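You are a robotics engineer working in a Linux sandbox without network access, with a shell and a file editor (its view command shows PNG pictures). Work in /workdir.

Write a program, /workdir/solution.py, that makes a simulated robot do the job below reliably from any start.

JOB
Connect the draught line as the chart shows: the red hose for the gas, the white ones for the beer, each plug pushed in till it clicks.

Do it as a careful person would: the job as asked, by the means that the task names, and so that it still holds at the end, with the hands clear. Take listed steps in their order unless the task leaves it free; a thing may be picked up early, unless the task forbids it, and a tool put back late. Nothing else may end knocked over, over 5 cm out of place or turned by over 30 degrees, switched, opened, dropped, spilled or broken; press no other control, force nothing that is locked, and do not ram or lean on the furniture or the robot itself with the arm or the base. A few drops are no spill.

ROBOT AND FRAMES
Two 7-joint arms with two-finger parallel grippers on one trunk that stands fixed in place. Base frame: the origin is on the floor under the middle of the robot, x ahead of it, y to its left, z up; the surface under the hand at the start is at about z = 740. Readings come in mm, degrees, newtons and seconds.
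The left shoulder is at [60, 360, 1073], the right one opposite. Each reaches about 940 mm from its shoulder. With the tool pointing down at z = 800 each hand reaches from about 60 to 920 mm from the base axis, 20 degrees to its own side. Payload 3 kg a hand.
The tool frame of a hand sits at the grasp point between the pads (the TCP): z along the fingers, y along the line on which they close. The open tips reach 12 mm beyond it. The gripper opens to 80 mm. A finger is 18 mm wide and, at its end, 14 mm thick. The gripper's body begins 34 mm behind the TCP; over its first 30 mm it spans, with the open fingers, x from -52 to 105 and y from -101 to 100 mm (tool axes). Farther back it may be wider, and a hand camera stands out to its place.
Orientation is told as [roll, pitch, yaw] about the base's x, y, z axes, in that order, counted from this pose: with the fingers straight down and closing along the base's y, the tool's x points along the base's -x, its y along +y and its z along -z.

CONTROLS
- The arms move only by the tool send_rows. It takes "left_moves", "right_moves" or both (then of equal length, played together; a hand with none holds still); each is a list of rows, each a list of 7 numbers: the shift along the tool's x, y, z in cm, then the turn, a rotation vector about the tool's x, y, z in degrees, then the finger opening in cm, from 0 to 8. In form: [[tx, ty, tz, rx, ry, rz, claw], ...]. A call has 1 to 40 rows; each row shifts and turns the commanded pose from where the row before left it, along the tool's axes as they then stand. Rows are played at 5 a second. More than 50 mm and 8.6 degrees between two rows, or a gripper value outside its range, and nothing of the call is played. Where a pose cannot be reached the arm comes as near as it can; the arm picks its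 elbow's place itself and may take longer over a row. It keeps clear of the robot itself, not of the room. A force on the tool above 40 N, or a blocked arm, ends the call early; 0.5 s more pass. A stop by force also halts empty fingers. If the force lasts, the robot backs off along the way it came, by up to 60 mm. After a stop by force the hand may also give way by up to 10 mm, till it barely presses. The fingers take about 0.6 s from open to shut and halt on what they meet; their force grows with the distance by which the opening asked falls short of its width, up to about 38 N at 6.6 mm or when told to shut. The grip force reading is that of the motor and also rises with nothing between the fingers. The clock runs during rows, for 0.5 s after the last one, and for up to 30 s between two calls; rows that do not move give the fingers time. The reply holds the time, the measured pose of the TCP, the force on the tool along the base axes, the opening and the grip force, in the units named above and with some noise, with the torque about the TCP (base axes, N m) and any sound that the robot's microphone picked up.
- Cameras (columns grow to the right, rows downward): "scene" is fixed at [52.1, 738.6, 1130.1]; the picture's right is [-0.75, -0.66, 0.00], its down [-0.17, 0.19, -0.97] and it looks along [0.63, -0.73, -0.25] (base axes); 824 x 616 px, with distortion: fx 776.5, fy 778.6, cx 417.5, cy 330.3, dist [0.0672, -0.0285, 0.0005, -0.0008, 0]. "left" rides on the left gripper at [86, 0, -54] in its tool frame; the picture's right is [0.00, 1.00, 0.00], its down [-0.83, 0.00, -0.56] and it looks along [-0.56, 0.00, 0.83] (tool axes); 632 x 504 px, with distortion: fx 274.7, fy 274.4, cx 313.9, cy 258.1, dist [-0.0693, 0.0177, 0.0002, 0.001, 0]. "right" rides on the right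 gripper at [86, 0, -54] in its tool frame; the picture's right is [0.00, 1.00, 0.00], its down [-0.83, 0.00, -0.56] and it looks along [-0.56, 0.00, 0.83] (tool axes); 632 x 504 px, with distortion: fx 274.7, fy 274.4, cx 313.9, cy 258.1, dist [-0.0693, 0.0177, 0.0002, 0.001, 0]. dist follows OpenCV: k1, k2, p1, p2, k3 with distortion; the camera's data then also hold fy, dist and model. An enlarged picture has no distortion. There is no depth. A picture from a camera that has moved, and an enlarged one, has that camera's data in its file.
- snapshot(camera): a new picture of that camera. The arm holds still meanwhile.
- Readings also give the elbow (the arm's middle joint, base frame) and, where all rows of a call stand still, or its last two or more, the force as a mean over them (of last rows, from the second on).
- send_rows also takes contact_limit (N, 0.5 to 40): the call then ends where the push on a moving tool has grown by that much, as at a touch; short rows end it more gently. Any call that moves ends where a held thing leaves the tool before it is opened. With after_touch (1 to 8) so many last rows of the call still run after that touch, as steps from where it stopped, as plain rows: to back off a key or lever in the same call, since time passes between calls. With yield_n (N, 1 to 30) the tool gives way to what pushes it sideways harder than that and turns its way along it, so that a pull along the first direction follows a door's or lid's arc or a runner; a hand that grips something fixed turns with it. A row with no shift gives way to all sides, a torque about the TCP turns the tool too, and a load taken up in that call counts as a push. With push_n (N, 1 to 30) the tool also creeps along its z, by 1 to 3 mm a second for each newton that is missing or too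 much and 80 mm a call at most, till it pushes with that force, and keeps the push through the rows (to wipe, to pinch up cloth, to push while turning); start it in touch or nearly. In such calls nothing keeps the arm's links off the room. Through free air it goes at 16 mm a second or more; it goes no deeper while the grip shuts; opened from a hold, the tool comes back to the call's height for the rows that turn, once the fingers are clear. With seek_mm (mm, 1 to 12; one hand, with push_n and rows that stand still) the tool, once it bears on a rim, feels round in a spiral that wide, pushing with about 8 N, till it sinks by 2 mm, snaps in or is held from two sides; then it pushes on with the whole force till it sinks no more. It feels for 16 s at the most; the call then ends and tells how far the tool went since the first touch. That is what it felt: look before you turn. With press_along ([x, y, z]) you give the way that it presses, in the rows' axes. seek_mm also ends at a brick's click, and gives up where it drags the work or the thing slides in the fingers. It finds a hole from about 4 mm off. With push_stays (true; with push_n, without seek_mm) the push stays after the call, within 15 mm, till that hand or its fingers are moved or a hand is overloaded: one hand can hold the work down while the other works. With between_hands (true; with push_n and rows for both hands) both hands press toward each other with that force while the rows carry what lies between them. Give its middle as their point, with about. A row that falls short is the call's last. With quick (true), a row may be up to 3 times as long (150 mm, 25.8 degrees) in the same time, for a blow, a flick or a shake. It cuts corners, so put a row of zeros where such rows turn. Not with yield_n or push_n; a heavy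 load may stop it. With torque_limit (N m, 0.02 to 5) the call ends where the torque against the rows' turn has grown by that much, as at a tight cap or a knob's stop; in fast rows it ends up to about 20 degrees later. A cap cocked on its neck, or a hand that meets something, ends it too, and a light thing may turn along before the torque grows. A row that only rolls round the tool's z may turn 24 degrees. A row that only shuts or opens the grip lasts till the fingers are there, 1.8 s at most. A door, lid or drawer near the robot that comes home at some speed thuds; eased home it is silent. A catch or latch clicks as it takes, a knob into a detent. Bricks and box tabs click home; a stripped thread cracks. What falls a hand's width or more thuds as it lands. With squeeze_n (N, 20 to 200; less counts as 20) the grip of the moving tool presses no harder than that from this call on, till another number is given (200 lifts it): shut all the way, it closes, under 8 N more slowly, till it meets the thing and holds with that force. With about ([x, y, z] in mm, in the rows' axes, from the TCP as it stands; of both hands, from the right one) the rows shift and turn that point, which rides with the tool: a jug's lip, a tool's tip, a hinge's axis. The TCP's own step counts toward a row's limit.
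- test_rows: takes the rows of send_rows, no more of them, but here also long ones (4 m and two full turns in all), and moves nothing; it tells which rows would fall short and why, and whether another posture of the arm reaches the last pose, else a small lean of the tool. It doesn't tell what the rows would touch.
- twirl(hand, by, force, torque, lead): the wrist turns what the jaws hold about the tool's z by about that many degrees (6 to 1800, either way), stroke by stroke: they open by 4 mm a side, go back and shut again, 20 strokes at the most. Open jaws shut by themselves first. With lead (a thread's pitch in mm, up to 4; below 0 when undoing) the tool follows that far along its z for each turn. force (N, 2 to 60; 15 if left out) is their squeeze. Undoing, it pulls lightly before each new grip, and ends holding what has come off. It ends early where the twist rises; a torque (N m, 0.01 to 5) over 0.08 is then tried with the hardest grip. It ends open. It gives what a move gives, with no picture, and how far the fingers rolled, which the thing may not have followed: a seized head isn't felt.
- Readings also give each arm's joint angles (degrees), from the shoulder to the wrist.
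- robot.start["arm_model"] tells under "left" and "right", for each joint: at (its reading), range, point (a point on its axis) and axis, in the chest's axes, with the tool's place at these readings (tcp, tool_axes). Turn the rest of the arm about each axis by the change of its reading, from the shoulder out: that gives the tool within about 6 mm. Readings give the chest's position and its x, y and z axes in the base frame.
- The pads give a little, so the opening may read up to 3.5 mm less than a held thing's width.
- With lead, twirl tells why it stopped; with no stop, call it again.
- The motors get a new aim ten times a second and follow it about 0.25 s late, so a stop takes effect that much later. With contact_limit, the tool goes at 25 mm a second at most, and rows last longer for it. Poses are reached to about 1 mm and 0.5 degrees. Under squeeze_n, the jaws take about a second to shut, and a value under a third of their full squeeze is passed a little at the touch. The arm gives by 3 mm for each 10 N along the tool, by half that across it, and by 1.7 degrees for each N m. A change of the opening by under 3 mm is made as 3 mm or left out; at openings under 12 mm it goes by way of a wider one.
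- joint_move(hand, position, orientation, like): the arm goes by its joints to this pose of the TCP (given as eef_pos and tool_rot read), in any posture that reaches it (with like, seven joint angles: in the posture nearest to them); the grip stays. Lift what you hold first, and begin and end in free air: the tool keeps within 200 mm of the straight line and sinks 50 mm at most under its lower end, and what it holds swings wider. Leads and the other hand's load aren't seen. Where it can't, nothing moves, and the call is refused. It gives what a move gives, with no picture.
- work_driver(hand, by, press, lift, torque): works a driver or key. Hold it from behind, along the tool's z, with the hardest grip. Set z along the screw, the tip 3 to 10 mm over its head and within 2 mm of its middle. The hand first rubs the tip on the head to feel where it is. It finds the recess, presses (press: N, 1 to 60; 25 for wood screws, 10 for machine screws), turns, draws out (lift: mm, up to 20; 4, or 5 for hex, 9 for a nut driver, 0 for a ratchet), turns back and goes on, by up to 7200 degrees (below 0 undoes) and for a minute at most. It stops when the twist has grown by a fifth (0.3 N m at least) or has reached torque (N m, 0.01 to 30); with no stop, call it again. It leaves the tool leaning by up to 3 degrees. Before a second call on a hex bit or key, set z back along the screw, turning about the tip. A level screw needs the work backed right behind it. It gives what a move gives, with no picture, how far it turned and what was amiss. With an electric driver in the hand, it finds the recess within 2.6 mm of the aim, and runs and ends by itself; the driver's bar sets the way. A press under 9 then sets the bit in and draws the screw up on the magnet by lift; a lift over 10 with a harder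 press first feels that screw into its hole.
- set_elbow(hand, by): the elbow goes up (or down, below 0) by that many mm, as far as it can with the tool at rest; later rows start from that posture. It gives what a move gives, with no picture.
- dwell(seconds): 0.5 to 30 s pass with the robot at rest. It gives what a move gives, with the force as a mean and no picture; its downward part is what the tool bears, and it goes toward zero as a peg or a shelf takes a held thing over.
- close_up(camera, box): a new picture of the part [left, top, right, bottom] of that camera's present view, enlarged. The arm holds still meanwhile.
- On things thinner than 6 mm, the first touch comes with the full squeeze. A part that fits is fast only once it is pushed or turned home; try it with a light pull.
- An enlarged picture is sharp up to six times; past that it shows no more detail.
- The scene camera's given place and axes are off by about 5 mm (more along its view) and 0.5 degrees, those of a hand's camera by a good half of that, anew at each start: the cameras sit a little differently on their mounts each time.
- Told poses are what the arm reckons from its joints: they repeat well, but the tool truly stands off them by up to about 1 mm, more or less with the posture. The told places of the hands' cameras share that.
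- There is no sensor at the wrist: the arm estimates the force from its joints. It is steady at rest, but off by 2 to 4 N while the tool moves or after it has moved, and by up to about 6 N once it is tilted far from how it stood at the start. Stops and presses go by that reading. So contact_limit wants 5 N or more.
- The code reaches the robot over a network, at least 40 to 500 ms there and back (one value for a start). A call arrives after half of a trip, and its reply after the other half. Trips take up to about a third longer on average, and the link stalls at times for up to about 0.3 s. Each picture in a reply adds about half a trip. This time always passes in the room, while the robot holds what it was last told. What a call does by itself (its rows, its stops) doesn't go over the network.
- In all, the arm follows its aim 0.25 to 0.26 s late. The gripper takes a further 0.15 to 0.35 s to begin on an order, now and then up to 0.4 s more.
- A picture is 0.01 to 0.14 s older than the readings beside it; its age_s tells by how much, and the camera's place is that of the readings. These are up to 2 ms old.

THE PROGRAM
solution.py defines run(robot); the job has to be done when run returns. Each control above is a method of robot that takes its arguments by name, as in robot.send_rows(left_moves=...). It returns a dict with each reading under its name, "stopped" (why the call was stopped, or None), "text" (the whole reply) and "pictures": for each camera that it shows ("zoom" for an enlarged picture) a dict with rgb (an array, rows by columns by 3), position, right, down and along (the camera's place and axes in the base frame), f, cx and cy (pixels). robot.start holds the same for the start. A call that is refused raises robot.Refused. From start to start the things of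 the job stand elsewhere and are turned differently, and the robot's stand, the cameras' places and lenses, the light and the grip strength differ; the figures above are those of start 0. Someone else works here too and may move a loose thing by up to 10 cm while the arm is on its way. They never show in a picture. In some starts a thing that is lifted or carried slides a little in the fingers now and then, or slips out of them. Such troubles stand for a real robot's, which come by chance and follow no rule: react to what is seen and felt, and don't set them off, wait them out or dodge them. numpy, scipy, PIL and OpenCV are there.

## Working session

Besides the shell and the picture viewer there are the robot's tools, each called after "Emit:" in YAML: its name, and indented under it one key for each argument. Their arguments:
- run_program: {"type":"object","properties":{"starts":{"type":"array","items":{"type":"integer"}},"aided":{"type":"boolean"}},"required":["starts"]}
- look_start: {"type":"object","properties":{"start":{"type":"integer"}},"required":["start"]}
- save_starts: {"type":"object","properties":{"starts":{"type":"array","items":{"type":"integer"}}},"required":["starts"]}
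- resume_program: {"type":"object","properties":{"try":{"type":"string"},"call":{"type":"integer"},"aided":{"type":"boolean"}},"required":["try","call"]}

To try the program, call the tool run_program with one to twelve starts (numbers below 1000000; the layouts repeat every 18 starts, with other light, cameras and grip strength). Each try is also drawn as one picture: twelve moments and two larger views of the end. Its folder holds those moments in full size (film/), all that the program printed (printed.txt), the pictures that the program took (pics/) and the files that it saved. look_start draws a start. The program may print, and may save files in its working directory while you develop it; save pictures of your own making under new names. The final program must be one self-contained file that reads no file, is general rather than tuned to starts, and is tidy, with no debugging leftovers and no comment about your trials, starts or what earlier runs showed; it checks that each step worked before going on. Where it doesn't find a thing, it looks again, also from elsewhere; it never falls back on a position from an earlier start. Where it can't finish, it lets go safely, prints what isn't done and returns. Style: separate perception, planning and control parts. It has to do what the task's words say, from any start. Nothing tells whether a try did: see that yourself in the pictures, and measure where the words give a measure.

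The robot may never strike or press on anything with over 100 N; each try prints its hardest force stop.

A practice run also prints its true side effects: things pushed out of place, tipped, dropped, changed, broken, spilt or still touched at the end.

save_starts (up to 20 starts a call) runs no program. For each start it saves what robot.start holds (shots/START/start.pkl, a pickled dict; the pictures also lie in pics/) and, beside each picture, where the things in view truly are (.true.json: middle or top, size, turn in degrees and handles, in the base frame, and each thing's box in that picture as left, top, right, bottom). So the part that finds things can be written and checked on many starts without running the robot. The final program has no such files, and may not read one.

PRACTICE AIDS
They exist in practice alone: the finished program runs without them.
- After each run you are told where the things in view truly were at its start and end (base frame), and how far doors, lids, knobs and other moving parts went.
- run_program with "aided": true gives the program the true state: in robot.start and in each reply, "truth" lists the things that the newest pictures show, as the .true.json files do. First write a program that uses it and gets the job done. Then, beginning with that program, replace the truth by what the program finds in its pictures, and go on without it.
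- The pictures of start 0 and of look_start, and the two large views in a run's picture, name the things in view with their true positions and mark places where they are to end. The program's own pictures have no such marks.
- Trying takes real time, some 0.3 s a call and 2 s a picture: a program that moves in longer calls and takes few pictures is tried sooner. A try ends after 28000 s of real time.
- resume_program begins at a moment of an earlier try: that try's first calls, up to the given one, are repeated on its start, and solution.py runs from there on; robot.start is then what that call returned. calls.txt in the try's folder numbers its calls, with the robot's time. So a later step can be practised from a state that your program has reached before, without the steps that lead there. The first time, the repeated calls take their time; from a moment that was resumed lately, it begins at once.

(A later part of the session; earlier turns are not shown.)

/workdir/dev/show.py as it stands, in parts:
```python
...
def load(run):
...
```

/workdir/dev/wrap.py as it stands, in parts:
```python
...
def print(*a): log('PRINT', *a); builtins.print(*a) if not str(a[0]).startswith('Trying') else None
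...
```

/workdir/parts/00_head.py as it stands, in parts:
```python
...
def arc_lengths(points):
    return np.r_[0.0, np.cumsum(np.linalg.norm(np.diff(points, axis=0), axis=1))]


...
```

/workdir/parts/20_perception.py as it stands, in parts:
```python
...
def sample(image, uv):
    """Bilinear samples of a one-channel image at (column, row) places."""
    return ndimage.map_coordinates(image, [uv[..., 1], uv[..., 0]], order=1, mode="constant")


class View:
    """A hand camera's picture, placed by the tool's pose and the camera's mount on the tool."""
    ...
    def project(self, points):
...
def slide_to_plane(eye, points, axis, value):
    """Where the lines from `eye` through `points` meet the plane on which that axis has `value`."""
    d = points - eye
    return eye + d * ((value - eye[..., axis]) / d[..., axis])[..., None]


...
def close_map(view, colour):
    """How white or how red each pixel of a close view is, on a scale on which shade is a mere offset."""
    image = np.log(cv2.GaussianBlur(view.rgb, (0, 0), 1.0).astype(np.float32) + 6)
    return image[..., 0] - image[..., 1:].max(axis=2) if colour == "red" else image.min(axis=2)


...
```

View /workdir/view/m7.png

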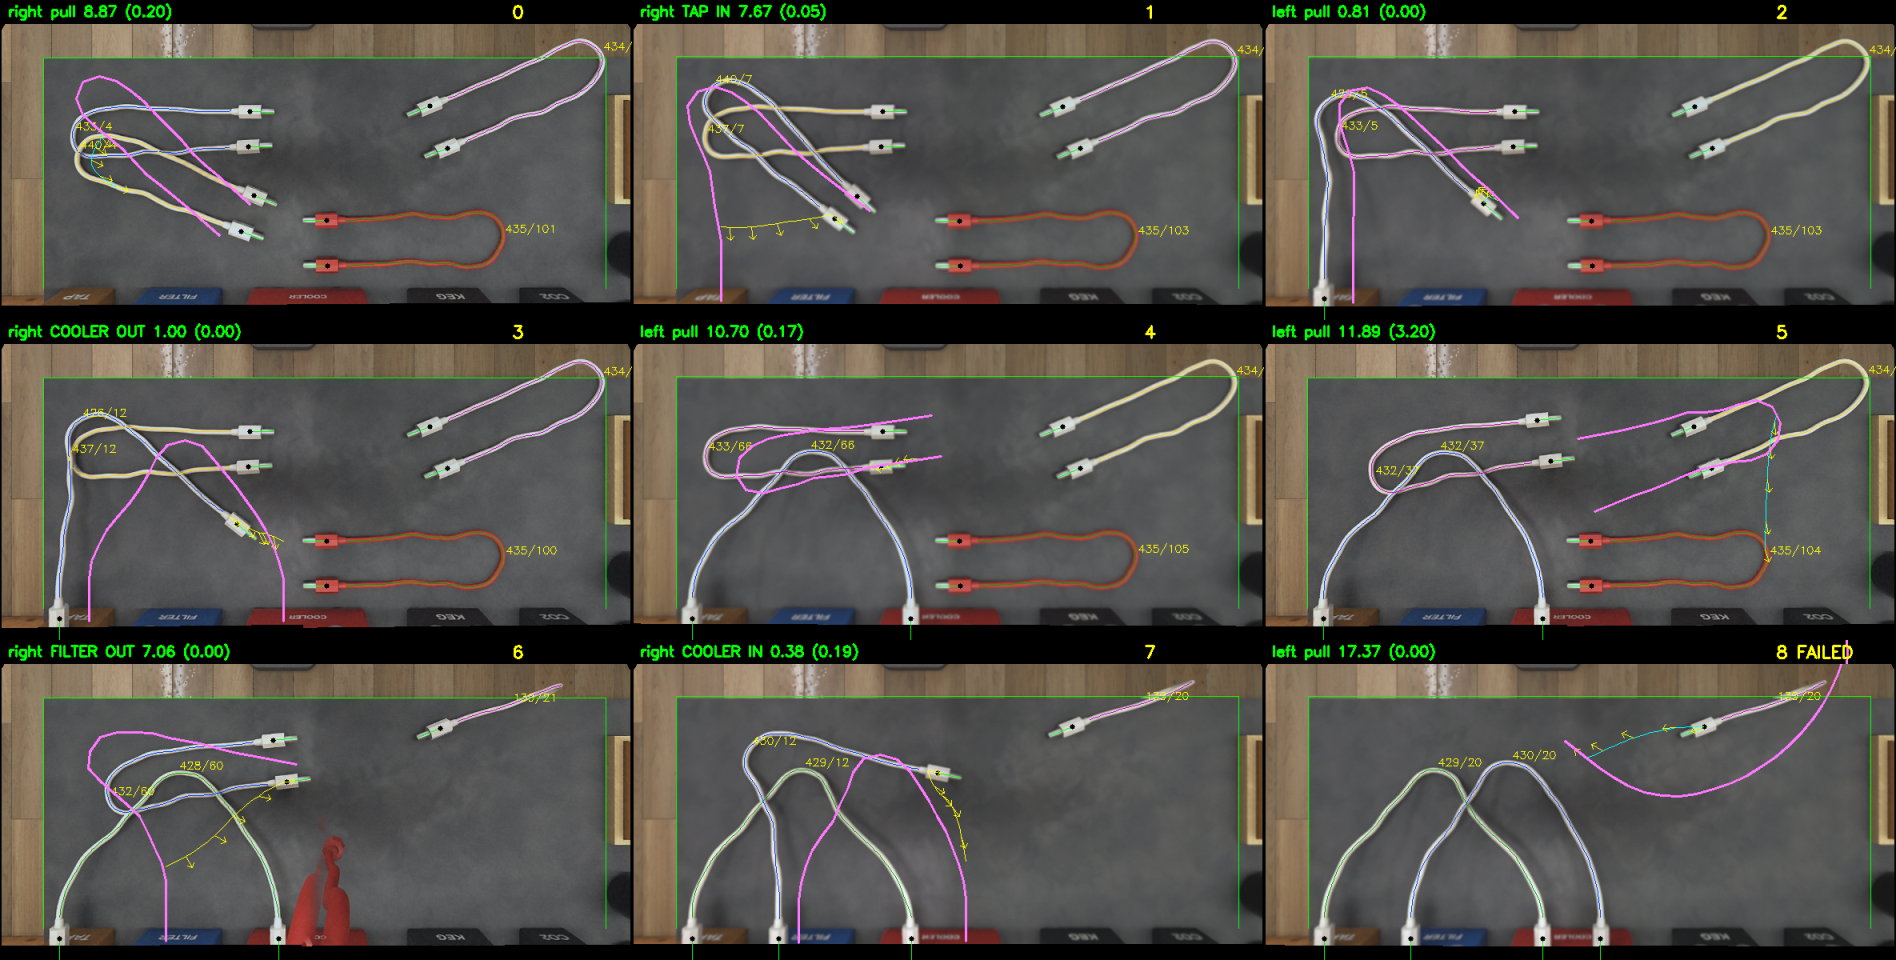

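View /workdir/view/m.png

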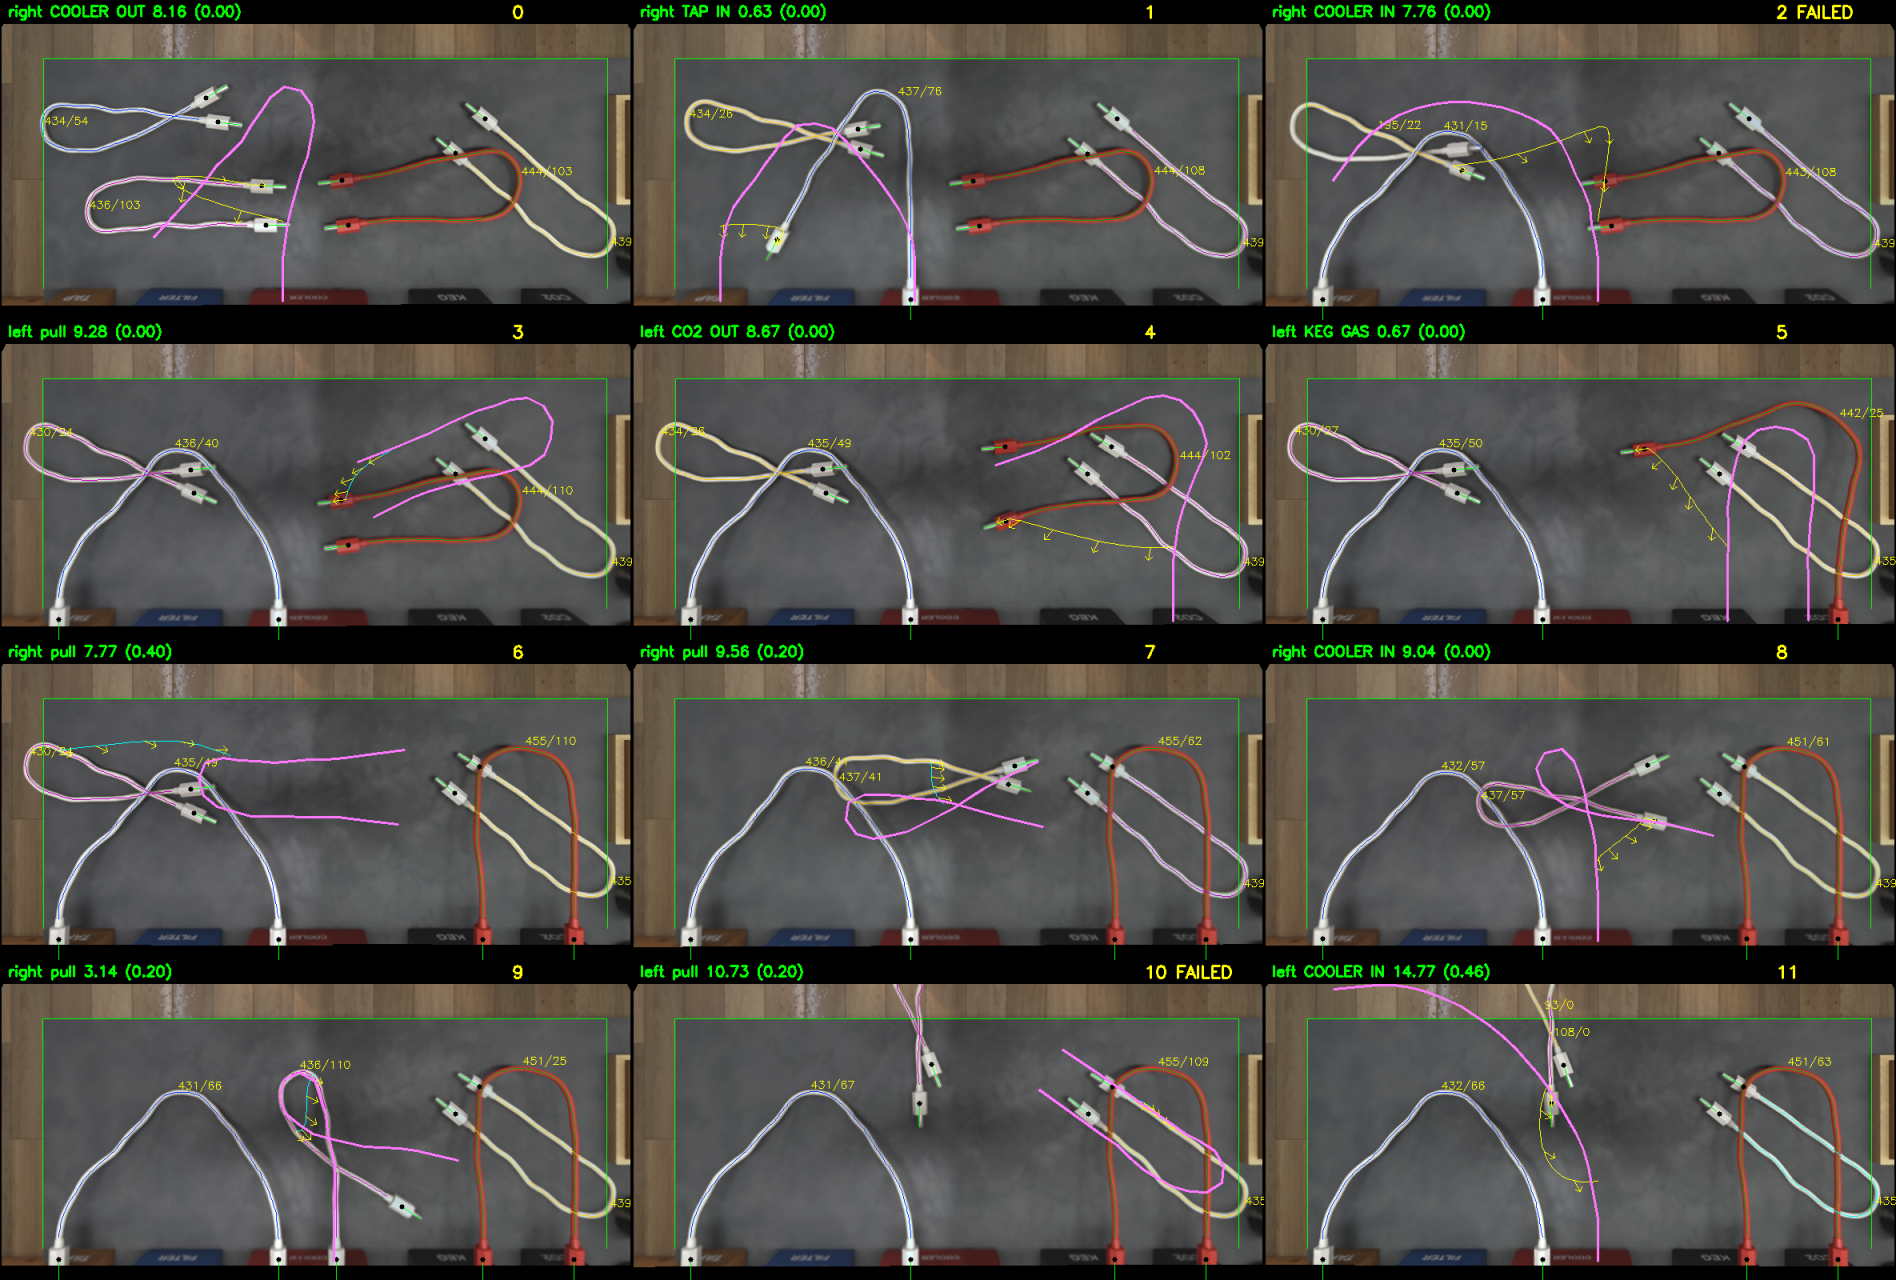

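```bash
cd /workdir && export OMP_NUM_THREADS=1; cat dev/t15.py; ls runs | head -80 | tr '\n' ' '; python3 dev/t15.py | tail -5
```

```text
exec(open('/workdir/dev/lib.py').read())
ims=[]
for s in range(18):
    st=pickle.load(open('shots/%d/start.pkl'%s,'rb'));dx,dy=SH[s]
    tot=0;w=1e-6
    for side in('left','right'):
        p=st['pictures'][side];v=View(p,np.array(p['position'],float),np.eye(3),np.zeros(6))
        im=v.rectify(np.array([720+dx,400+dy,745.]),-1.5*Y,-1.5*X,(500,225))
        sh=ndimage.distance_transform_edt(im.any(axis=2))[...,None]**4
        tot=tot+sh*im;w=w+sh
    im=np.clip(tot/w*1.3,0,255).astype(np.uint8)[:,:,::-1].copy()
    cv2.putText(im,str(s),(5,22),0,.8,(0,255,255),2);ims.append(im)
mont(ims,'view/m.png',3)
002_start0 003_start0 004_start0 005_start0 006_start0 007_start1 007_start2 007_start3 008_start10 008_start11 008_start14 008_start17 008_start6 008_start7 009_start0 010_start0 010_start11 010_start6 010_start7 011_start0 011_start11 011_start6 011_start7 
```

View /workdir/view/m.png

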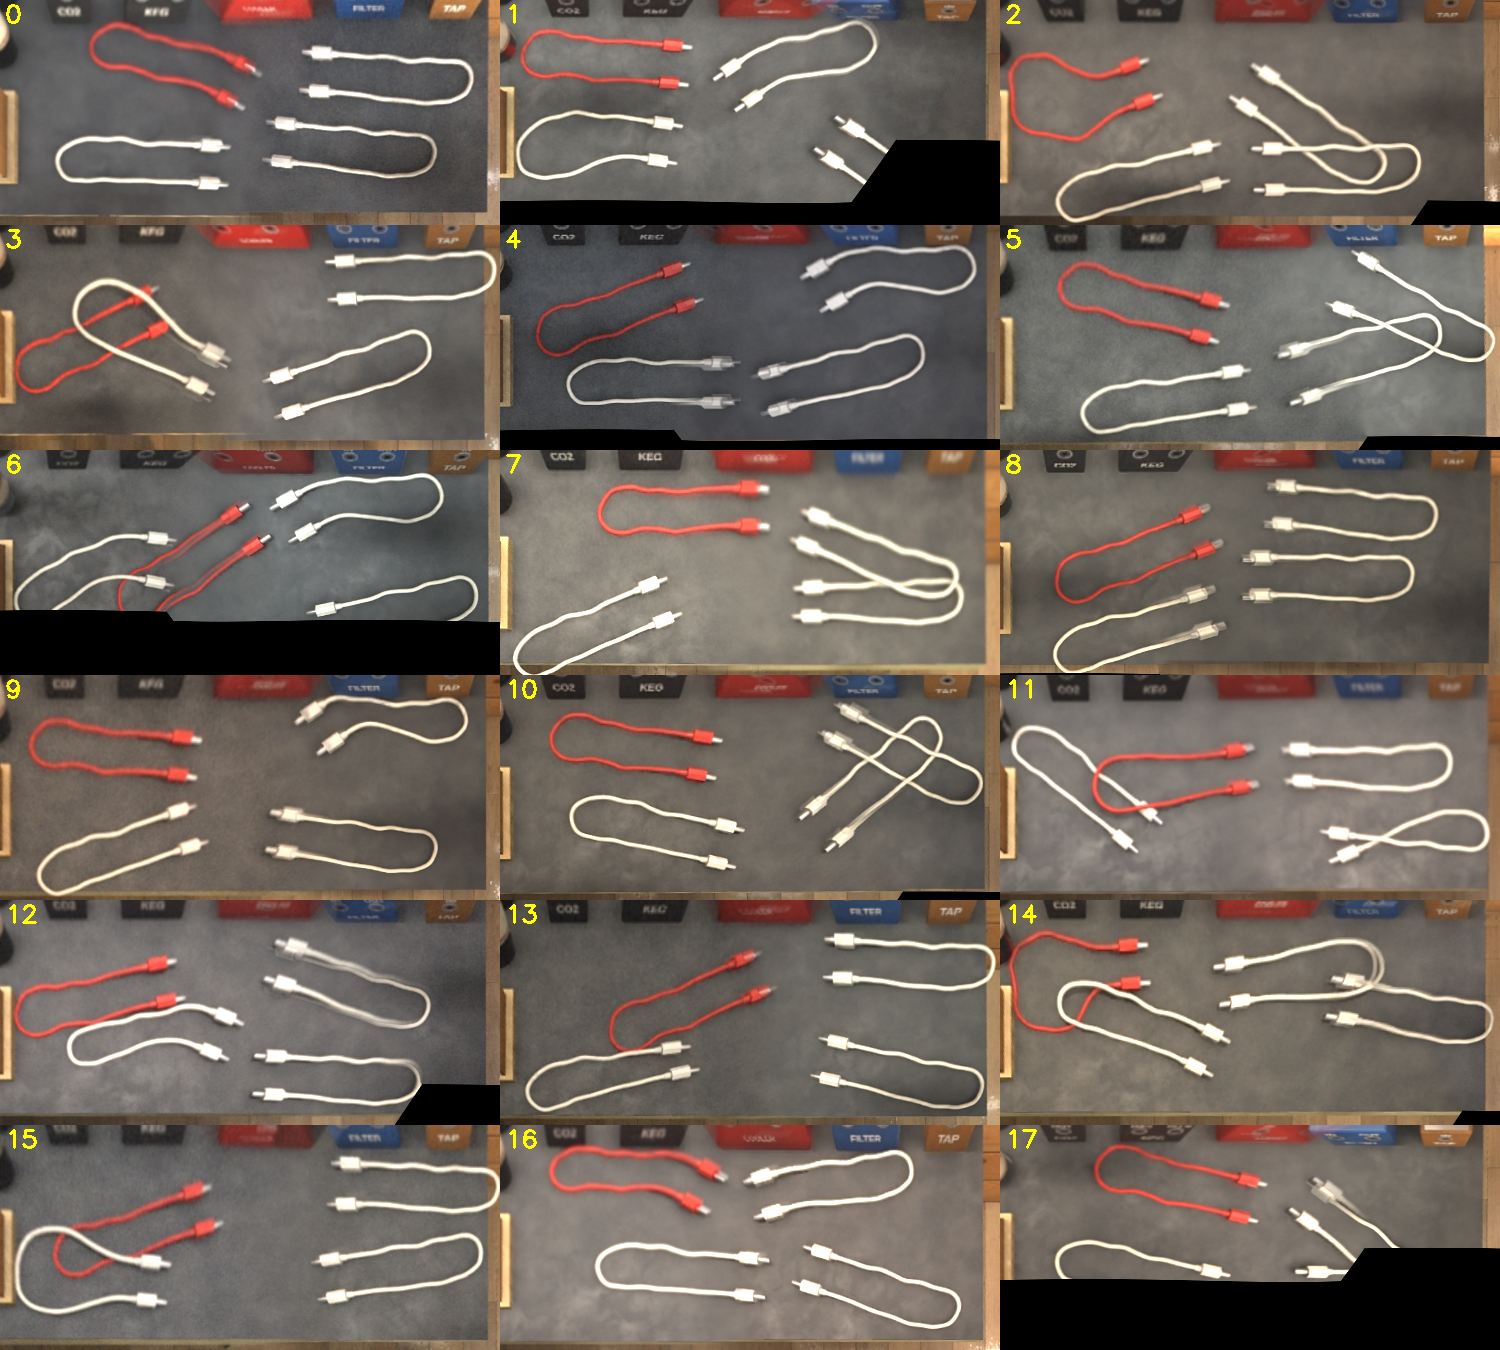

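```bash
cd /workdir && export OMP_NUM_THREADS=1; awk '/MOVE insert white right FILTER OUT link 21 \[441/,/SCENE/' runs/011_start6/log.txt | cut -c1-330 | head -30; echo; awk '/MOVE pull red left None link 11/,/SCENE/' runs/011_start7/log.txt | cut -c1-200; ls runs/011_start7/film runs/011_start7/pics | tr '\n' ' '
```

```text
MOVE insert white right FILTER OUT link 21 [441.  -42.6 103. ] cost 10.25 0.00 [ 563.8 -123.6    0. ]
   164.6 l [ 350.3  480.2 1120.1] [0.2, 0.0, -0.1] F [1.4, -0.2, -1.2] w 24.9 J [-22, -45, 0, 151, 0, 73, -22]
   167.3 r [440.9 -42.4 989.5] [0.1, 0.1, 102.8] F [0.4, -0.9, -1.4] w 80.1 J [36, -2, 3, 134, 0, 48, -63]
   168.5 r [440.6 -43.2 880.6] [0.0, -0.1, 103.1] F [1.7, -1.7, -0.2] w 25.2 J [35, 9, 3, 138, -1, 31, -62]
   FIT [437.1 -35.2 748.3] 102.6 from [439.7 -36.7 748.3] 103.0 q 0.99
   170.1 r [438.5 -40.  811.3] [-0.2, -25.2, 102.7] F [0.2, -2.2, 0.6] w 25.2 J [14, 21, 24, 138, 53, 17, -117]
   FIT [437.3 -35.7 749.3] 102.8 from [437.1 -35.2 748.3] 102.6 q 0.99
   TEST 21 True
   171.3 r [439.  -41.5 806.1] [0.1, -25.2, 102.6] F [0.2, -2.4, -1.3] w 25.2 J [14, 22, 24, 138, 54, 17, -117]
   173.9 r [438.5 -41.1 756.4] [0.1, -25.2, 102.6] F [-1.8, -1.1, -0.5] w 25.2 J [12, 32, 26, 135, 57, 11, -124]
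   175.3 r [438.4 -41.1 756.1] [0.1, -25.2, 102.6] F [-1.7, -1.0, -0.9] w 15.7 J [12, 32, 26, 135, 57, 11, -124]
   184.7 r [ 563.4 -123.2  815.8] [0.0, -25.1, 0.2] F [0.0, -1.7, -2.1] w 15.4 J [38, 36, -1, 109, 134, -19, -102]
   186.4 r [ 584.9 -123.9  799.7] [0.0, -25.1, 0.3] F [-0.4, -1.8, -1.2] w 15.4 J [34, 40, 1, 104, 133, -20, -103]
   187.7 r [ 601.7 -123.7  800.4] [0.1, -25.1, 0.2] F [0.3, -1.9, -0.9] w 15.4 J [30, 42, 4, 100, 133, -22, -105]
   198.1 r [ 607.4 -131.5  794.2] [-0.7, -24.9, -0.3] F [-13.4, -6.4, 0.6] w 15.4 J [28, 43, 6, 99, 130, -23, -103] the right tool went since the first touch: [0.9, -8.2, -5.9]
   199.8 r [ 587.5 -123.3  800.2] [0.0, -25.0, 0.3] F [-1.2, -2.9, -0.8] w 15.4 J [31, 40, 4, 104, 129, -21, -100]
   201.1 r [ 604.  -122.   800.3] [0.1, -24.9, 0.4] F [0.7, -3.0, -0.2] w 15.4 J [27, 42, 8, 99, 129, -24, -103]
   218.5 r [ 607.4 -115.9  797.8] [-0.1, -24.8, 0.6] F [-8.3, -2.7, -1.6] w 15.4 J [25, 44, 11, 98, 126, -25, -101] the right tool went since the first touch: [0.1, 5.8, -2.4]
   223.0 r [ 513.6 -117.   797.6] [0.0, -25.0, 0.6] F [-0.6, -2.4, -1.4] w 15.4 J [53, 34, -11, 121, 122, -13, -80]
   223.8 r [ 513.6 -117.2  797.4] [0.4, -25.3, 0.4] F [1.5, -3.3, -0.6] w 15.4 J [55, 34, -13, 121, 122, -11, -79]
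   226.2 r [ 514.1 -116.7  763.7] [0.4, -25.2, 0.5] F [1.4, -1.0, 3.1] w 15.4 J [62, 40, -20, 120, 124, -6, -76] stopped in row 4 (right hand): the force on the tool changed by as much as was asked; the commanded pose now lies on the row's line, as far along as the tool got
   227.6 r [ 514.  -116.7  762.6] [0.4, -25.2, 0.4] F [0.3, -3.4, -0.9] w 25.5 J [63, 40, -20, 120, 124, -6, -76]
   230.1 r [ 512.5 -116.3  989.9] [0.2, -25.2, 0.5] F [0.7, -2.4, -1.7] w 25.5 J [130, 34, -95, 143, 48, 25, -1]
PRINT Trying anew: the plug does not click
   233.7 r [ 500.2   62.5 1096.4] [0.1, 8.1, 0.3] F [-0.5, -3.1, 0.1] w 25.5 J [41, 13, 0, 96, 5, 76, 40]
SCENE ('CO2 OUT', 'KEG GAS') [('r', ['CO2 OUT', 'KEG GAS'], 436, 53, True), ('w', [], 442, 36, True), ('w', [], 433, 105, True), ('w', [], 432, 34, True)]

MOVE pull red left None link 11 [665.4 346.8  18.7] cost 11.89 3.20 [495.8 362.3  -2. ]
   238.0 l [665.4 347.  989.3] [0.0, 0.0, 18.7] F [-1.6, 1.0, 0.3] w 24.7 J [1, 14, 0, 111, 0, 53, 20] stops so far: 1, the hardest at 40 N
   239.6 l [665.4 346.8 820. ] [0.0, 0.0, 18.7] F [-1.0, 0.8, 0.1] w 19.8 J [1, 31, 0, 114, 0, 33, 19] stops so far: 1, the hardest at 40 N
   STRETCH [665.4 346.8 743. ] (np.float64(2.0), np.float32(0.9993909))
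   TEST 18 True
   240.9 l [665.1 349.  803.2] [0.0, 0.0, 18.7] F [-1.0, 0.0, 0.1] w 19.8 J [1, 33, 0, 114, 0, 32, 19] stops so far: 1, the hardest at 40 N
   243.5 l [664.8 348.5 753.3] [0.0, 0.0, 18.7] F [-1.3, -0.4, 0.8] w 19.8 J [1, 39, 0, 112, 0, 27, 19] stops so far: 1, the hardest at 40 N
   244.9 l [664.6 348.5 753.2] [0.0, 0.0, 18.7] F [-1.3, -0.4, 0.9] w 4.7 J [1, 39, 0, 112, 0, 27, 19] stops so far: 1, the hardest at 40 N
   253.8 l [496.4 361.9 778.5] [-0.1, -0.1, -1.9] F [-0.1, 0.3, 0.0] w 4.7 J [-4, 19, 3, 147, -5, 12, 1] stops so far: 1, the hardest at 40 N
   255.6 l [496.3 362.9 758.5] [-0.1, -0.1, -1.9] F [-1.1, 0.9, 3.5] w 4.7 J [-4, 23, 2, 146, -5, 9, 1] stops so far: 1, the hardest at 40 N stopped in row 3 (left hand): the force on the tool changed
   257.7 l [495.4 362.8 759.7] [-0.1, 0.0, -1.9] F [-1.2, 0.4, 1.9] w 19.5 J [-4, 23, 2, 146, -5, 9, 1] stops so far: 1, the hardest at 40 N
   259.6 l [496.3 362.3 989.2] [-0.1, -0.1, -1.9] F [-0.3, 0.0, -0.5] w 19.8 J [-6, -12, 5, 145, 1, 46, -3] stops so far: 1, the hardest at 40 N
   261.8 l [ 604.4  115.5 1097.5] [0.0, 7.9, -0.1] F [-0.6, 0.7, -0.6] w 19.8 J [20, 11, 2, 97, 2, 77, 22] stops so far: 1, the hardest at 40 N
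SCENE ('TAP IN', 'COOLER OUT') [('w', ['TAP IN', 'COOLER OUT'], 428, 60, True), ('w', [], 432, 60, True), ('w', [], 139, 21, False), ('w', [], 3, 3, False)]
runs/011_start7/film: 00_0s.png 01_19s.png 02_37s.png 03_69s.png 04_93s.png 05_115s.png 06_140s.png 07_172s.png 08_210s.png 09_267s.png 10_331s.png 11_384s.png  runs/011_start7/pics: 000_left.json 000_left.png 000_right.json 000_right.png 000_scene.json 000_scene.png 003_right.json 003_right.png 005_right.json 005_right.png 008_right.json 008_right.png 010_right.json 010_right.png 012_right.json 012_right.png 015_right.json 015_right.png 017_right.json 017_right.png 022_left.json 022_left.png 024_left.json 024_left.png 027_left.json 027_left.png 029_left.json 029_left.png 032_left.json 032_left.png 034_left.json 034_left.png 038_zoom.json 038_zoom.png 039_zoom.json 039_zoom.png 044_zoom.json 044_zoom.png 057_zoom.json 057_zoom.png 058_zoom.json 058_zoom.png 062_zoom.json 062_zoom.png 064_zoom.json 064_zoom.png 081_zoom.json 081_zoom.png 082_zoom.json 082_zoom.png 084_right.json 084_right.png 087_right.json 087_right.png 092_zoom.json 092_zoom.png 094_zoom.json 094_zoom.png 106_zoom.json 106_zoom.png 107_zoom.json 107_zoom.png 112_zoom.json 112_zoom.png 114_zoom.json 114_zoom.png 132_zoom.json 132_zoom.png 133_zoom.json 133_zoom.png 135_right.json 135_right.png 137_right.json 137_right.png 142_zoom.json 142_zoom.png 144_zoom.json 144_zoom.png 155_zoom.json 155_zoom.png 156_zoom.json 156_zoom.png 160_zoom.json 160_zoom.png 171_zoom.json 171_zoom.png 172_zoom.json 172_zoom.png 177_zoom.json 177_zoom.png 179_zoom.json 179_zoom.png 193_zoom.json 193_zoom.png 194_zoom.json 194_zoom.png 197_right.json 197_right.png 199_right.json 199_right.png 202_zoom.json 202_zoom.png 204_zoom.json 204_zoom.png 218_zoom.json 218_zoom.png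 219_zoom.json 219_zoom.png 222_right.json 222_right.png 224_right.json 224_right.png 228_zoom.json 228_zoom.png 231_zoom.json 231_zoom.png 232_zoom.json 232_zoom.png 235_zoom.json 235_zoom.png 236_zoom.json 236_zoom.png 238_zoom.json 238_zoom.png 239_zoom.json 239_zoom.png 241_zoom.json 241_zoom.png 242_zoom.json 242_zoom.png 244_zoom.json 244_zoom.png 245_zoom.json 245_zoom.png 
```

```bash
cd /workdir && python3 -c "
import cv2,numpy as np
a=cv2.imread('runs/011_start7/film/09_267s.png');b=cv2.imread('runs/011_start7/pics/171_zoom.png');c=cv2.imread('runs/011_start7/pics/172_zoom.png')
print(a.shape,b.shape,c.shape)
r=lambda i:cv2.resize(i,(int(i.shape[1]*520/i.shape[0]),520))
cv2.imwrite('view/m.png',np.hstack([r(a),r(b),r(c)]))"; awk '/MOVE insert white right FILTER OUT link 21 \[441/,/SCENE/' runs/011_start6/log.txt | sed -n 14,18p | cut -c1-900; grep -n "" runs/011_start6/calls.txt | sed -n 85,110p | cut -c1-100
```

```text
(400, 640, 3) (504, 632, 3) (504, 632, 3)
   187.7 r [ 601.7 -123.7  800.4] [0.1, -25.1, 0.2] F [0.3, -1.9, -0.9] w 15.4 J [30, 42, 4, 100, 133, -22, -105]
   198.1 r [ 607.4 -131.5  794.2] [-0.7, -24.9, -0.3] F [-13.4, -6.4, 0.6] w 15.4 J [28, 43, 6, 99, 130, -23, -103] the right tool went since the first touch: [0.9, -8.2, -5.9]
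   199.8 r [ 587.5 -123.3  800.2] [0.0, -25.0, 0.3] F [-1.2, -2.9, -0.8] w 15.4 J [31, 40, 4, 104, 129, -21, -100]
   201.1 r [ 604.  -122.   800.3] [0.1, -24.9, 0.4] F [0.7, -3.0, -0.2] w 15.4 J [27, 42, 8, 99, 129, -24, -103]
   218.5 r [ 607.4 -115.9  797.8] [-0.1, -24.8, 0.6] F [-8.3, -2.7, -1.6] w 15.4 J [25, 44, 11, 98, 126, -25, -101] the right tool went since the first touch: [0.1, 5.8, -2.4]
85:85 139.8 s send_rows
86:86 144.7 s send_rows
87:87 146.4 s send_rows
88:88 147.9 s send_rows
89:89 149.5 s send_rows
90:90 150.3 s send_rows
91:91 155.4 s joint_move
92:92 155.5 s close_up
93:93 155.7 s close_up
94:94 158.8 s joint_move
95:95 158.9 s snapshot
96:96 161.0 s joint_move
97:97 161.1 s snapshot
98:98 164.6 s joint_move
99:99 167.3 s joint_move
100:100 168.5 s send_rows
101:101 168.6 s close_up
102:102 170.1 s send_rows
103:103 170.2 s close_up
104:104 170.5 s test_rows
105:105 171.3 s send_rows
106:106 173.9 s send_rows
107:107 175.3 s send_rows
108:108 184.7 s send_rows
109:109 186.4 s send_rows
110:110 187.7 s send_rows
```

View /workdir/view/m.png

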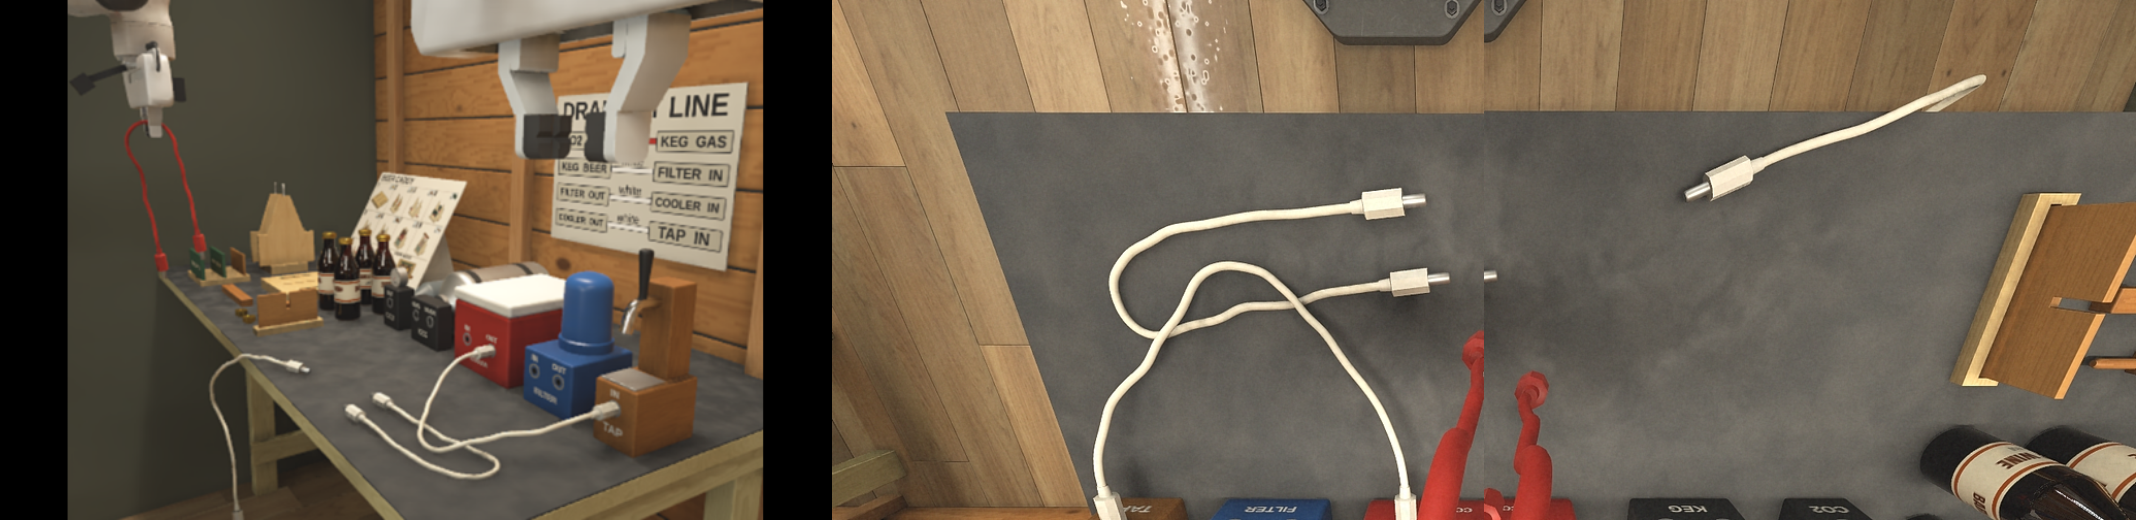

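```bash
cd /workdir && ls runs/011_start6/film; cat > /tmp/s.py <<'EOF'
import numpy as np
def run(robot):
    r=robot.snapshot(camera='right')
    r=robot.close_up(camera='right',box=[230,150,400,300])
    r=robot.snapshot(camera='scene')
    r=robot.close_up(camera='scene',box=[440,330,600,450])
EOF
cp solution.py /tmp/sol_keep.py; cp /tmp/s.py solution.py
```

```text
00_0s.png
01_17s.png
02_45s.png
03_68s.png
04_94s.png
05_120s.png
06_155s.png
07_185s.png
08_230s.png
09_281s.png
10_355s.png
11_397s.png
```

Emit:
resume_program:
  try: "011_start6"
  call: 110

```text
start 6: the program ran to its end; ended at 188 s after 4 calls; force stops 0; side effects: beer plug b is still touched; picture: runs/012_start6/film.png
truly, at the start (base frame, mm): red hose middle [481.0, 192.0, 744.0]; hose plug middle [532.0, 68.0, 748.0], turned 38.0 degrees; hose plug middle [578.0, 100.0, 748.0], turned 39.0 degrees; white hose middle [477.0, 340.0, 745.0]; hose plug middle [469.0, 219.0, 748.0], turned -92.0 degrees; hose plug middle [534.0, 215.0, 748.0], turned -6.0 degrees; white hose middle [604.0, -114.0, 744.0]; hose plug middle [550.0, -4.0, 748.0], turned 35.0 degrees; hose plug middle [599.0, 24.0, 748.0], turned 37.0 degrees; white hose middle [439.0, -168.0, 744.0]; hose plug middle [383.0, -45.0, 748.0], turned 16.0 degrees; hose plug middle [438.0, -34.0, 748.0], turned 16.0 degrees; stubby bottle middle [597.0, 457.0, 824.0], turned -15.0 degrees; stubby bottle middle [683.0, 457.0, 824.0], turned -65.0 degrees; stubby bottle middle [597.0, 543.0, 824.0], turned -40.0 degrees; notched divider middle [465.0, 445.0, 780.0], turned 0.0 degrees
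truly, at the end (base frame, mm): red hose middle [502.0, 308.0, 770.0]; hose plug middle [629.0, 249.0, 792.0], turned -92.0 degrees; hose plug middle [629.0, 350.0, 792.0], turned -90.0 degrees; white hose middle [442.0, 317.0, 747.0]; hose plug middle [485.0, 199.0, 749.0], turned 11.0 degrees; hose plug middle [529.0, 223.0, 748.0], turned 7.0 degrees; white hose middle [604.0, -114.0, 744.0]; hose plug middle [550.0, -4.0, 748.0], turned 35.0 degrees; hose plug middle [599.0, 24.0, 748.0], turned 37.0 degrees; white hose middle [446.0, -150.0, 749.0]; hose plug middle [391.0, 1.0, 748.0], turned 0.0 degrees; hose plug middle [610.0, -124.0, 792.0], turned 3.0 degrees; notched divider middle [465.0, 445.0, 780.0], turned 0.0 degrees; locking peg middle [467.0, 546.0, 749.0], turned -90.0 degrees; stubby bottle middle [597.0, 457.0, 824.0], turned -15.0 degrees; mini keg middle [790.0, 225.0, 805.0], turned 0.0 degrees
```

```bash
cd /workdir && cp /tmp/sol_keep.py solution.py; ls runs/012_start6/pics/*.png; python3 -c "
import cv2,numpy as np,glob
f=sorted(glob.glob('runs/012_start6/pics/*.png'))[-4:]
r=lambda i:cv2.resize(i,(int(i.shape[1]*400/i.shape[0]),400))
cv2.imwrite('view/m.png',np.hstack([r(cv2.imread(x)) for x in f]))"; grep -n "first touch" runs/011_start*/log.txt | sed 's/.*start\([0-9]*\).log.txt:[0-9]*: *\([0-9.]*\) \(.\) \(\[[^]]*\]\).*J \(\[[^]]*\]\).*first touch: \(\[[^]]*\]\)\( heard: snap\)\?.*/\1 \2 \3 \4 \5 \6 \7/'
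```

```text
runs/012_start6/pics/135_right.png
runs/012_start6/pics/136_zoom.png
runs/012_start6/pics/137_scene.png
runs/012_start6/pics/138_zoom.png
0 86.0 r [660.  -27.4 799. ] [37, 59, 0, 66, 146, -33, -117] [6.7, 0.2, -0.1] 
0 129.8 r [ 669.  -269.4  800.4] [6, 34, -3, 121, -49, 0, 52] [7.0, 0.1, 0.3] 
0 209.2 r [ 672.8 -173.7  800.1] [49, 42, -26, 116, 50, 6, -16] [11.7, -0.2, 0.5]  heard: snap
0 251.0 r [665.5  37.5 800. ] [78, 64, -47, 96, 54, 19, 9] [11.0, 0.1, 0.4]  heard: snap
0 298.9 l [668.  296.1 799.1] [67, 59, -51, 121, 39, 9, -8] [6.6, 0.0, 0.0] 
0 309.8 l [672.4 296.2 798.4] [66, 58, -51, 120, 38, 9, -7] [11.0, 0.0, 0.0]  heard: snap
0 363.1 l [668.7 198.7 795.7] [47, 41, -26, 117, 51, 7, -19] [8.6, -0.7, -4.6] 
0 407.0 l [671.8 150.7 799.4] [55, 45, -31, 114, 54, 8, -16] [11.3, -0.1, 0.2]  heard: snap
0 450.0 l [ 672.4 -126.3  799.6] [72, 67, -43, 77, 36, 33, 28] [11.2, -0.3, 0.3]  heard: snap
11 96.1 r [765.7 -76.8 799.7] [58, 63, -40, 88, 52, 18, -2] [12.5, 0.0, 0.4]  heard: snap
11 144.9 r [ 771.9 -319.9  798.3] [-4, 45, 5, 102, -24, 9, 22] [15.7, -0.7, -1.9]  heard: snap
11 260.4 l [773.7 246.4 798.8] [59, 69, -53, 95, 30, 24, 2] [11.5, -0.6, 0.1]  heard: snap
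11 315.4 l [774.  149.2 799.1] [44, 55, -29, 91, 39, 21, -4] [17.2, 0.7, -0.9]  heard: snap
11 434.4 r [765.3 -13.  799.3] [56, 63, -35, 82, 33, 19, 15] [11.2, 0.2, 0.6]  heard: snap
11 549.6 l [765.8 -13.  798.4] [38, 58, -13, 79, -14, 18, 47] [12.8, 0.4, -0.9] 
11 561.5 l [768.  -12.8 797.4] [40, 58, -15, 80, -15, 15, 48] [15.6, -0.1, -3.1]  heard: snap
6 102.0 l [621.4 347.2 798.6] [26, 45, -6, 108, 109, -32, -100] [13.0, -0.5, 0.6]  heard: snap
6 144.7 l [622.1 249.6 798.9] [-4, 41, 30, 111, 103, -27, -95] [11.5, 0.0, 0.0]  heard: snap
6 198.1 r [ 607.4 -131.5  794.2] [28, 43, 6, 99, 130, -23, -103] [0.9, -8.2, -5.9] 
6 218.5 r [ 607.4 -115.9  797.8] [25, 44, 11, 98, 126, -25, -101] [0.1, 5.8, -2.4] 
6 274.5 l [623.7 -75.6 799. ] [81, 60, -46, 97, 48, 26, 15] [12.2, 0.0, 0.7]  heard: snap
6 316.8 r [ 621.5 -123.6  800.1] [48, 36, -22, 126, 12, 0, 20] [11.2, 0.0, 0.6]  heard: snap
6 362.7 r [614.7  87.7 799.6] [86, 63, -48, 98, 48, 20, 20] [11.0, 0.6, 0.4]  heard: snap
7 100.4 r [ 722.4 -169.8  799.8] [40, 45, -21, 108, 26, 8, 1] [12.0, 0.0, 0.0]  heard: snap
7 183.9 r [708.3  73.1 800.5] [65, 63, -36, 83, 27, 21, 28] [4.6, 0.2, -0.2] 
7 297.0 r [722.  -73.9 799.6] [56, 53, -32, 98, 37, 17, 5] [12.3, 0.3, 0.5]  heard: snap
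7 339.1 r [715.  137.6 799.4] [67, 74, -44, 65, 33, 32, 32] [11.4, 0.5, -0.2]  heard: snap
```

View /workdir/view/m.png

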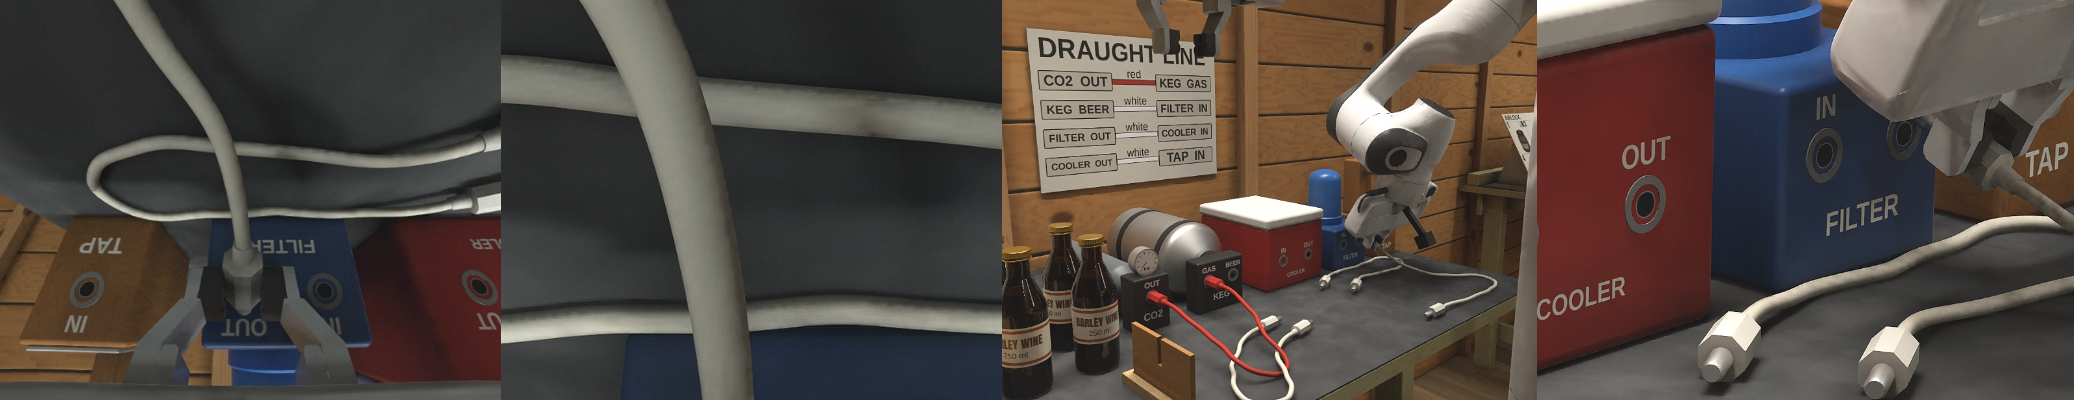

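```bash
cd /workdir && export OMP_NUM_THREADS=1; cat > dev/t17.py <<'EOF'
exec(open('/workdir/dev/show.py').read().split("if __name__")[0])
for run in sys.argv[1:]:
    D=pickle.load(open(run+'/rec.pkl','rb'));R=D['rec']
    for k,r in enumerate(R):
        if r[0]!='stereo': continue
        s=R[k-1][1];b=R[k-2];eye=View(*b[1][0],s['mount']).position
        V=[View(*v,s['mount']) for v in r[1]]
        for c,E,p,ce in s['hoses']:
            ports=[e['port'] for e in E if e and e['port']]
            if not ports or s['taken'][-1] not in ports or E[1] is None: continue
            if not E[0]['port']: p=p[::-1]
            zs=np.arange(742,830,1.0)
            P=slide_to_plane(eye,p[:,None]+0*zs[:,None],2,zs[None])
            sc=0
            for v in V:
                m=close_map(v,c);m=m-cv2.morphologyEx(m,cv2.MORPH_OPEN,np.ones((13,13),np.uint8))
                sc=sc+np.minimum(sample(m,v.project(P)),1.0)
            cost=-sc[0];back=[]
            T=0.08*np.subtract.outer(zs,zs)**2
            for row in sc[1:]:
                t=cost[None]+T;back.append(t.argmin(1));cost=t.min(1)-row
            i=cost.argmin();I=[i]
            for bk in back[::-1]: i=bk[i];I.append(i)
            I=I[::-1];Q=P[np.arange(len(p)),I];Q=ndimage.gaussian_filter1d(Q,1.5,axis=0,mode='nearest');a=arc_lengths(Q)
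            print(run[-8:],c[0],'%-28s'%','.join(ports),int(a[-1]),np.interp(np.linspace(0,a[-1],12),a,Q[:,2]-740).round().astype(int))
EOF
python3 dev/t17.py runs/011_start{0,6,7,11}
```

```text
1_start0 w COOLER OUT                   432 [53 48 39 32 25 19 12 13 12 10 10  9]
1_start0 w COOLER OUT,TAP IN            430 [53 47 36 26 16  7  5 15 27 37 49 53]
1_start0 w FILTER OUT                   426 [57 49 38 28 19  7  2  2  2  2  4  7]
1_start0 w FILTER OUT,COOLER IN         428 [56 49 39 33 23 14 14 20 30 40 49 52]
1_start0 r CO2 OUT                      432 [53 49 39 36 29 21 12 10 13 13 16 16]
1_start0 r CO2 OUT,KEG GAS              431 [51 46 38 30 22 12  5 10 21 32 43 49]
1_start0 w KEG BEER                     433 [51 47 36 24 15  8  4  3  3  3  4  5]
1_start0 w KEG BEER,FILTER IN           433 [52 48 40 33 24 16 17 25 33 42 49 51]
1_start6 r CO2 OUT                      431 [51 47 41 35 27 17  7  3  3  3  5  5]
1_start6 r CO2 OUT,KEG GAS              431 [51 46 42 34 23 10  6 13 24 34 45 50]
1_start6 w FILTER OUT                   432 [53 48 38 29 18  8  6  5  6  6 11 12]
1_start6 w FILTER OUT,COOLER IN         429 [52 47 38 28 17  6  8 18 29 39 49 52]
1_start7 w TAP IN                       430 [55 48 36 29 20 10  9 11 11 11 11 11]
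1_start7 w TAP IN,COOLER OUT            428 [54 48 36 28 18  8  9 18 28 37 48 53]
1_start7 w FILTER OUT                   428 [55 49 39 29 19 12  4  5  5  5  7  9]
1_start7 w FILTER OUT,COOLER IN         427 [54 48 38 32 21 10  9 18 28 38 47 52]
_start11 w COOLER OUT                   426 [53 49 40 32 24 17 15 16 16 13 13 13]
_start11 w COOLER OUT,TAP IN            430 [53 47 36 25 14  6 11 21 31 37 48 50]
_start11 r CO2 OUT                      431 [53 50 49 43 33 23 11  5  5  5  6  6]
_start11 r CO2 OUT,KEG GAS              435 [51 51 51 51 45 33 21 23 33 40 48 50]
_start11 w COOLER IN                    428 [53 52 45 34 23 13  6  8 10 12 12 12]
_start11 r CO2 OUT,KEG GAS              433 [53 54 54 54 48 36 21 24 34 42 49 52]
```

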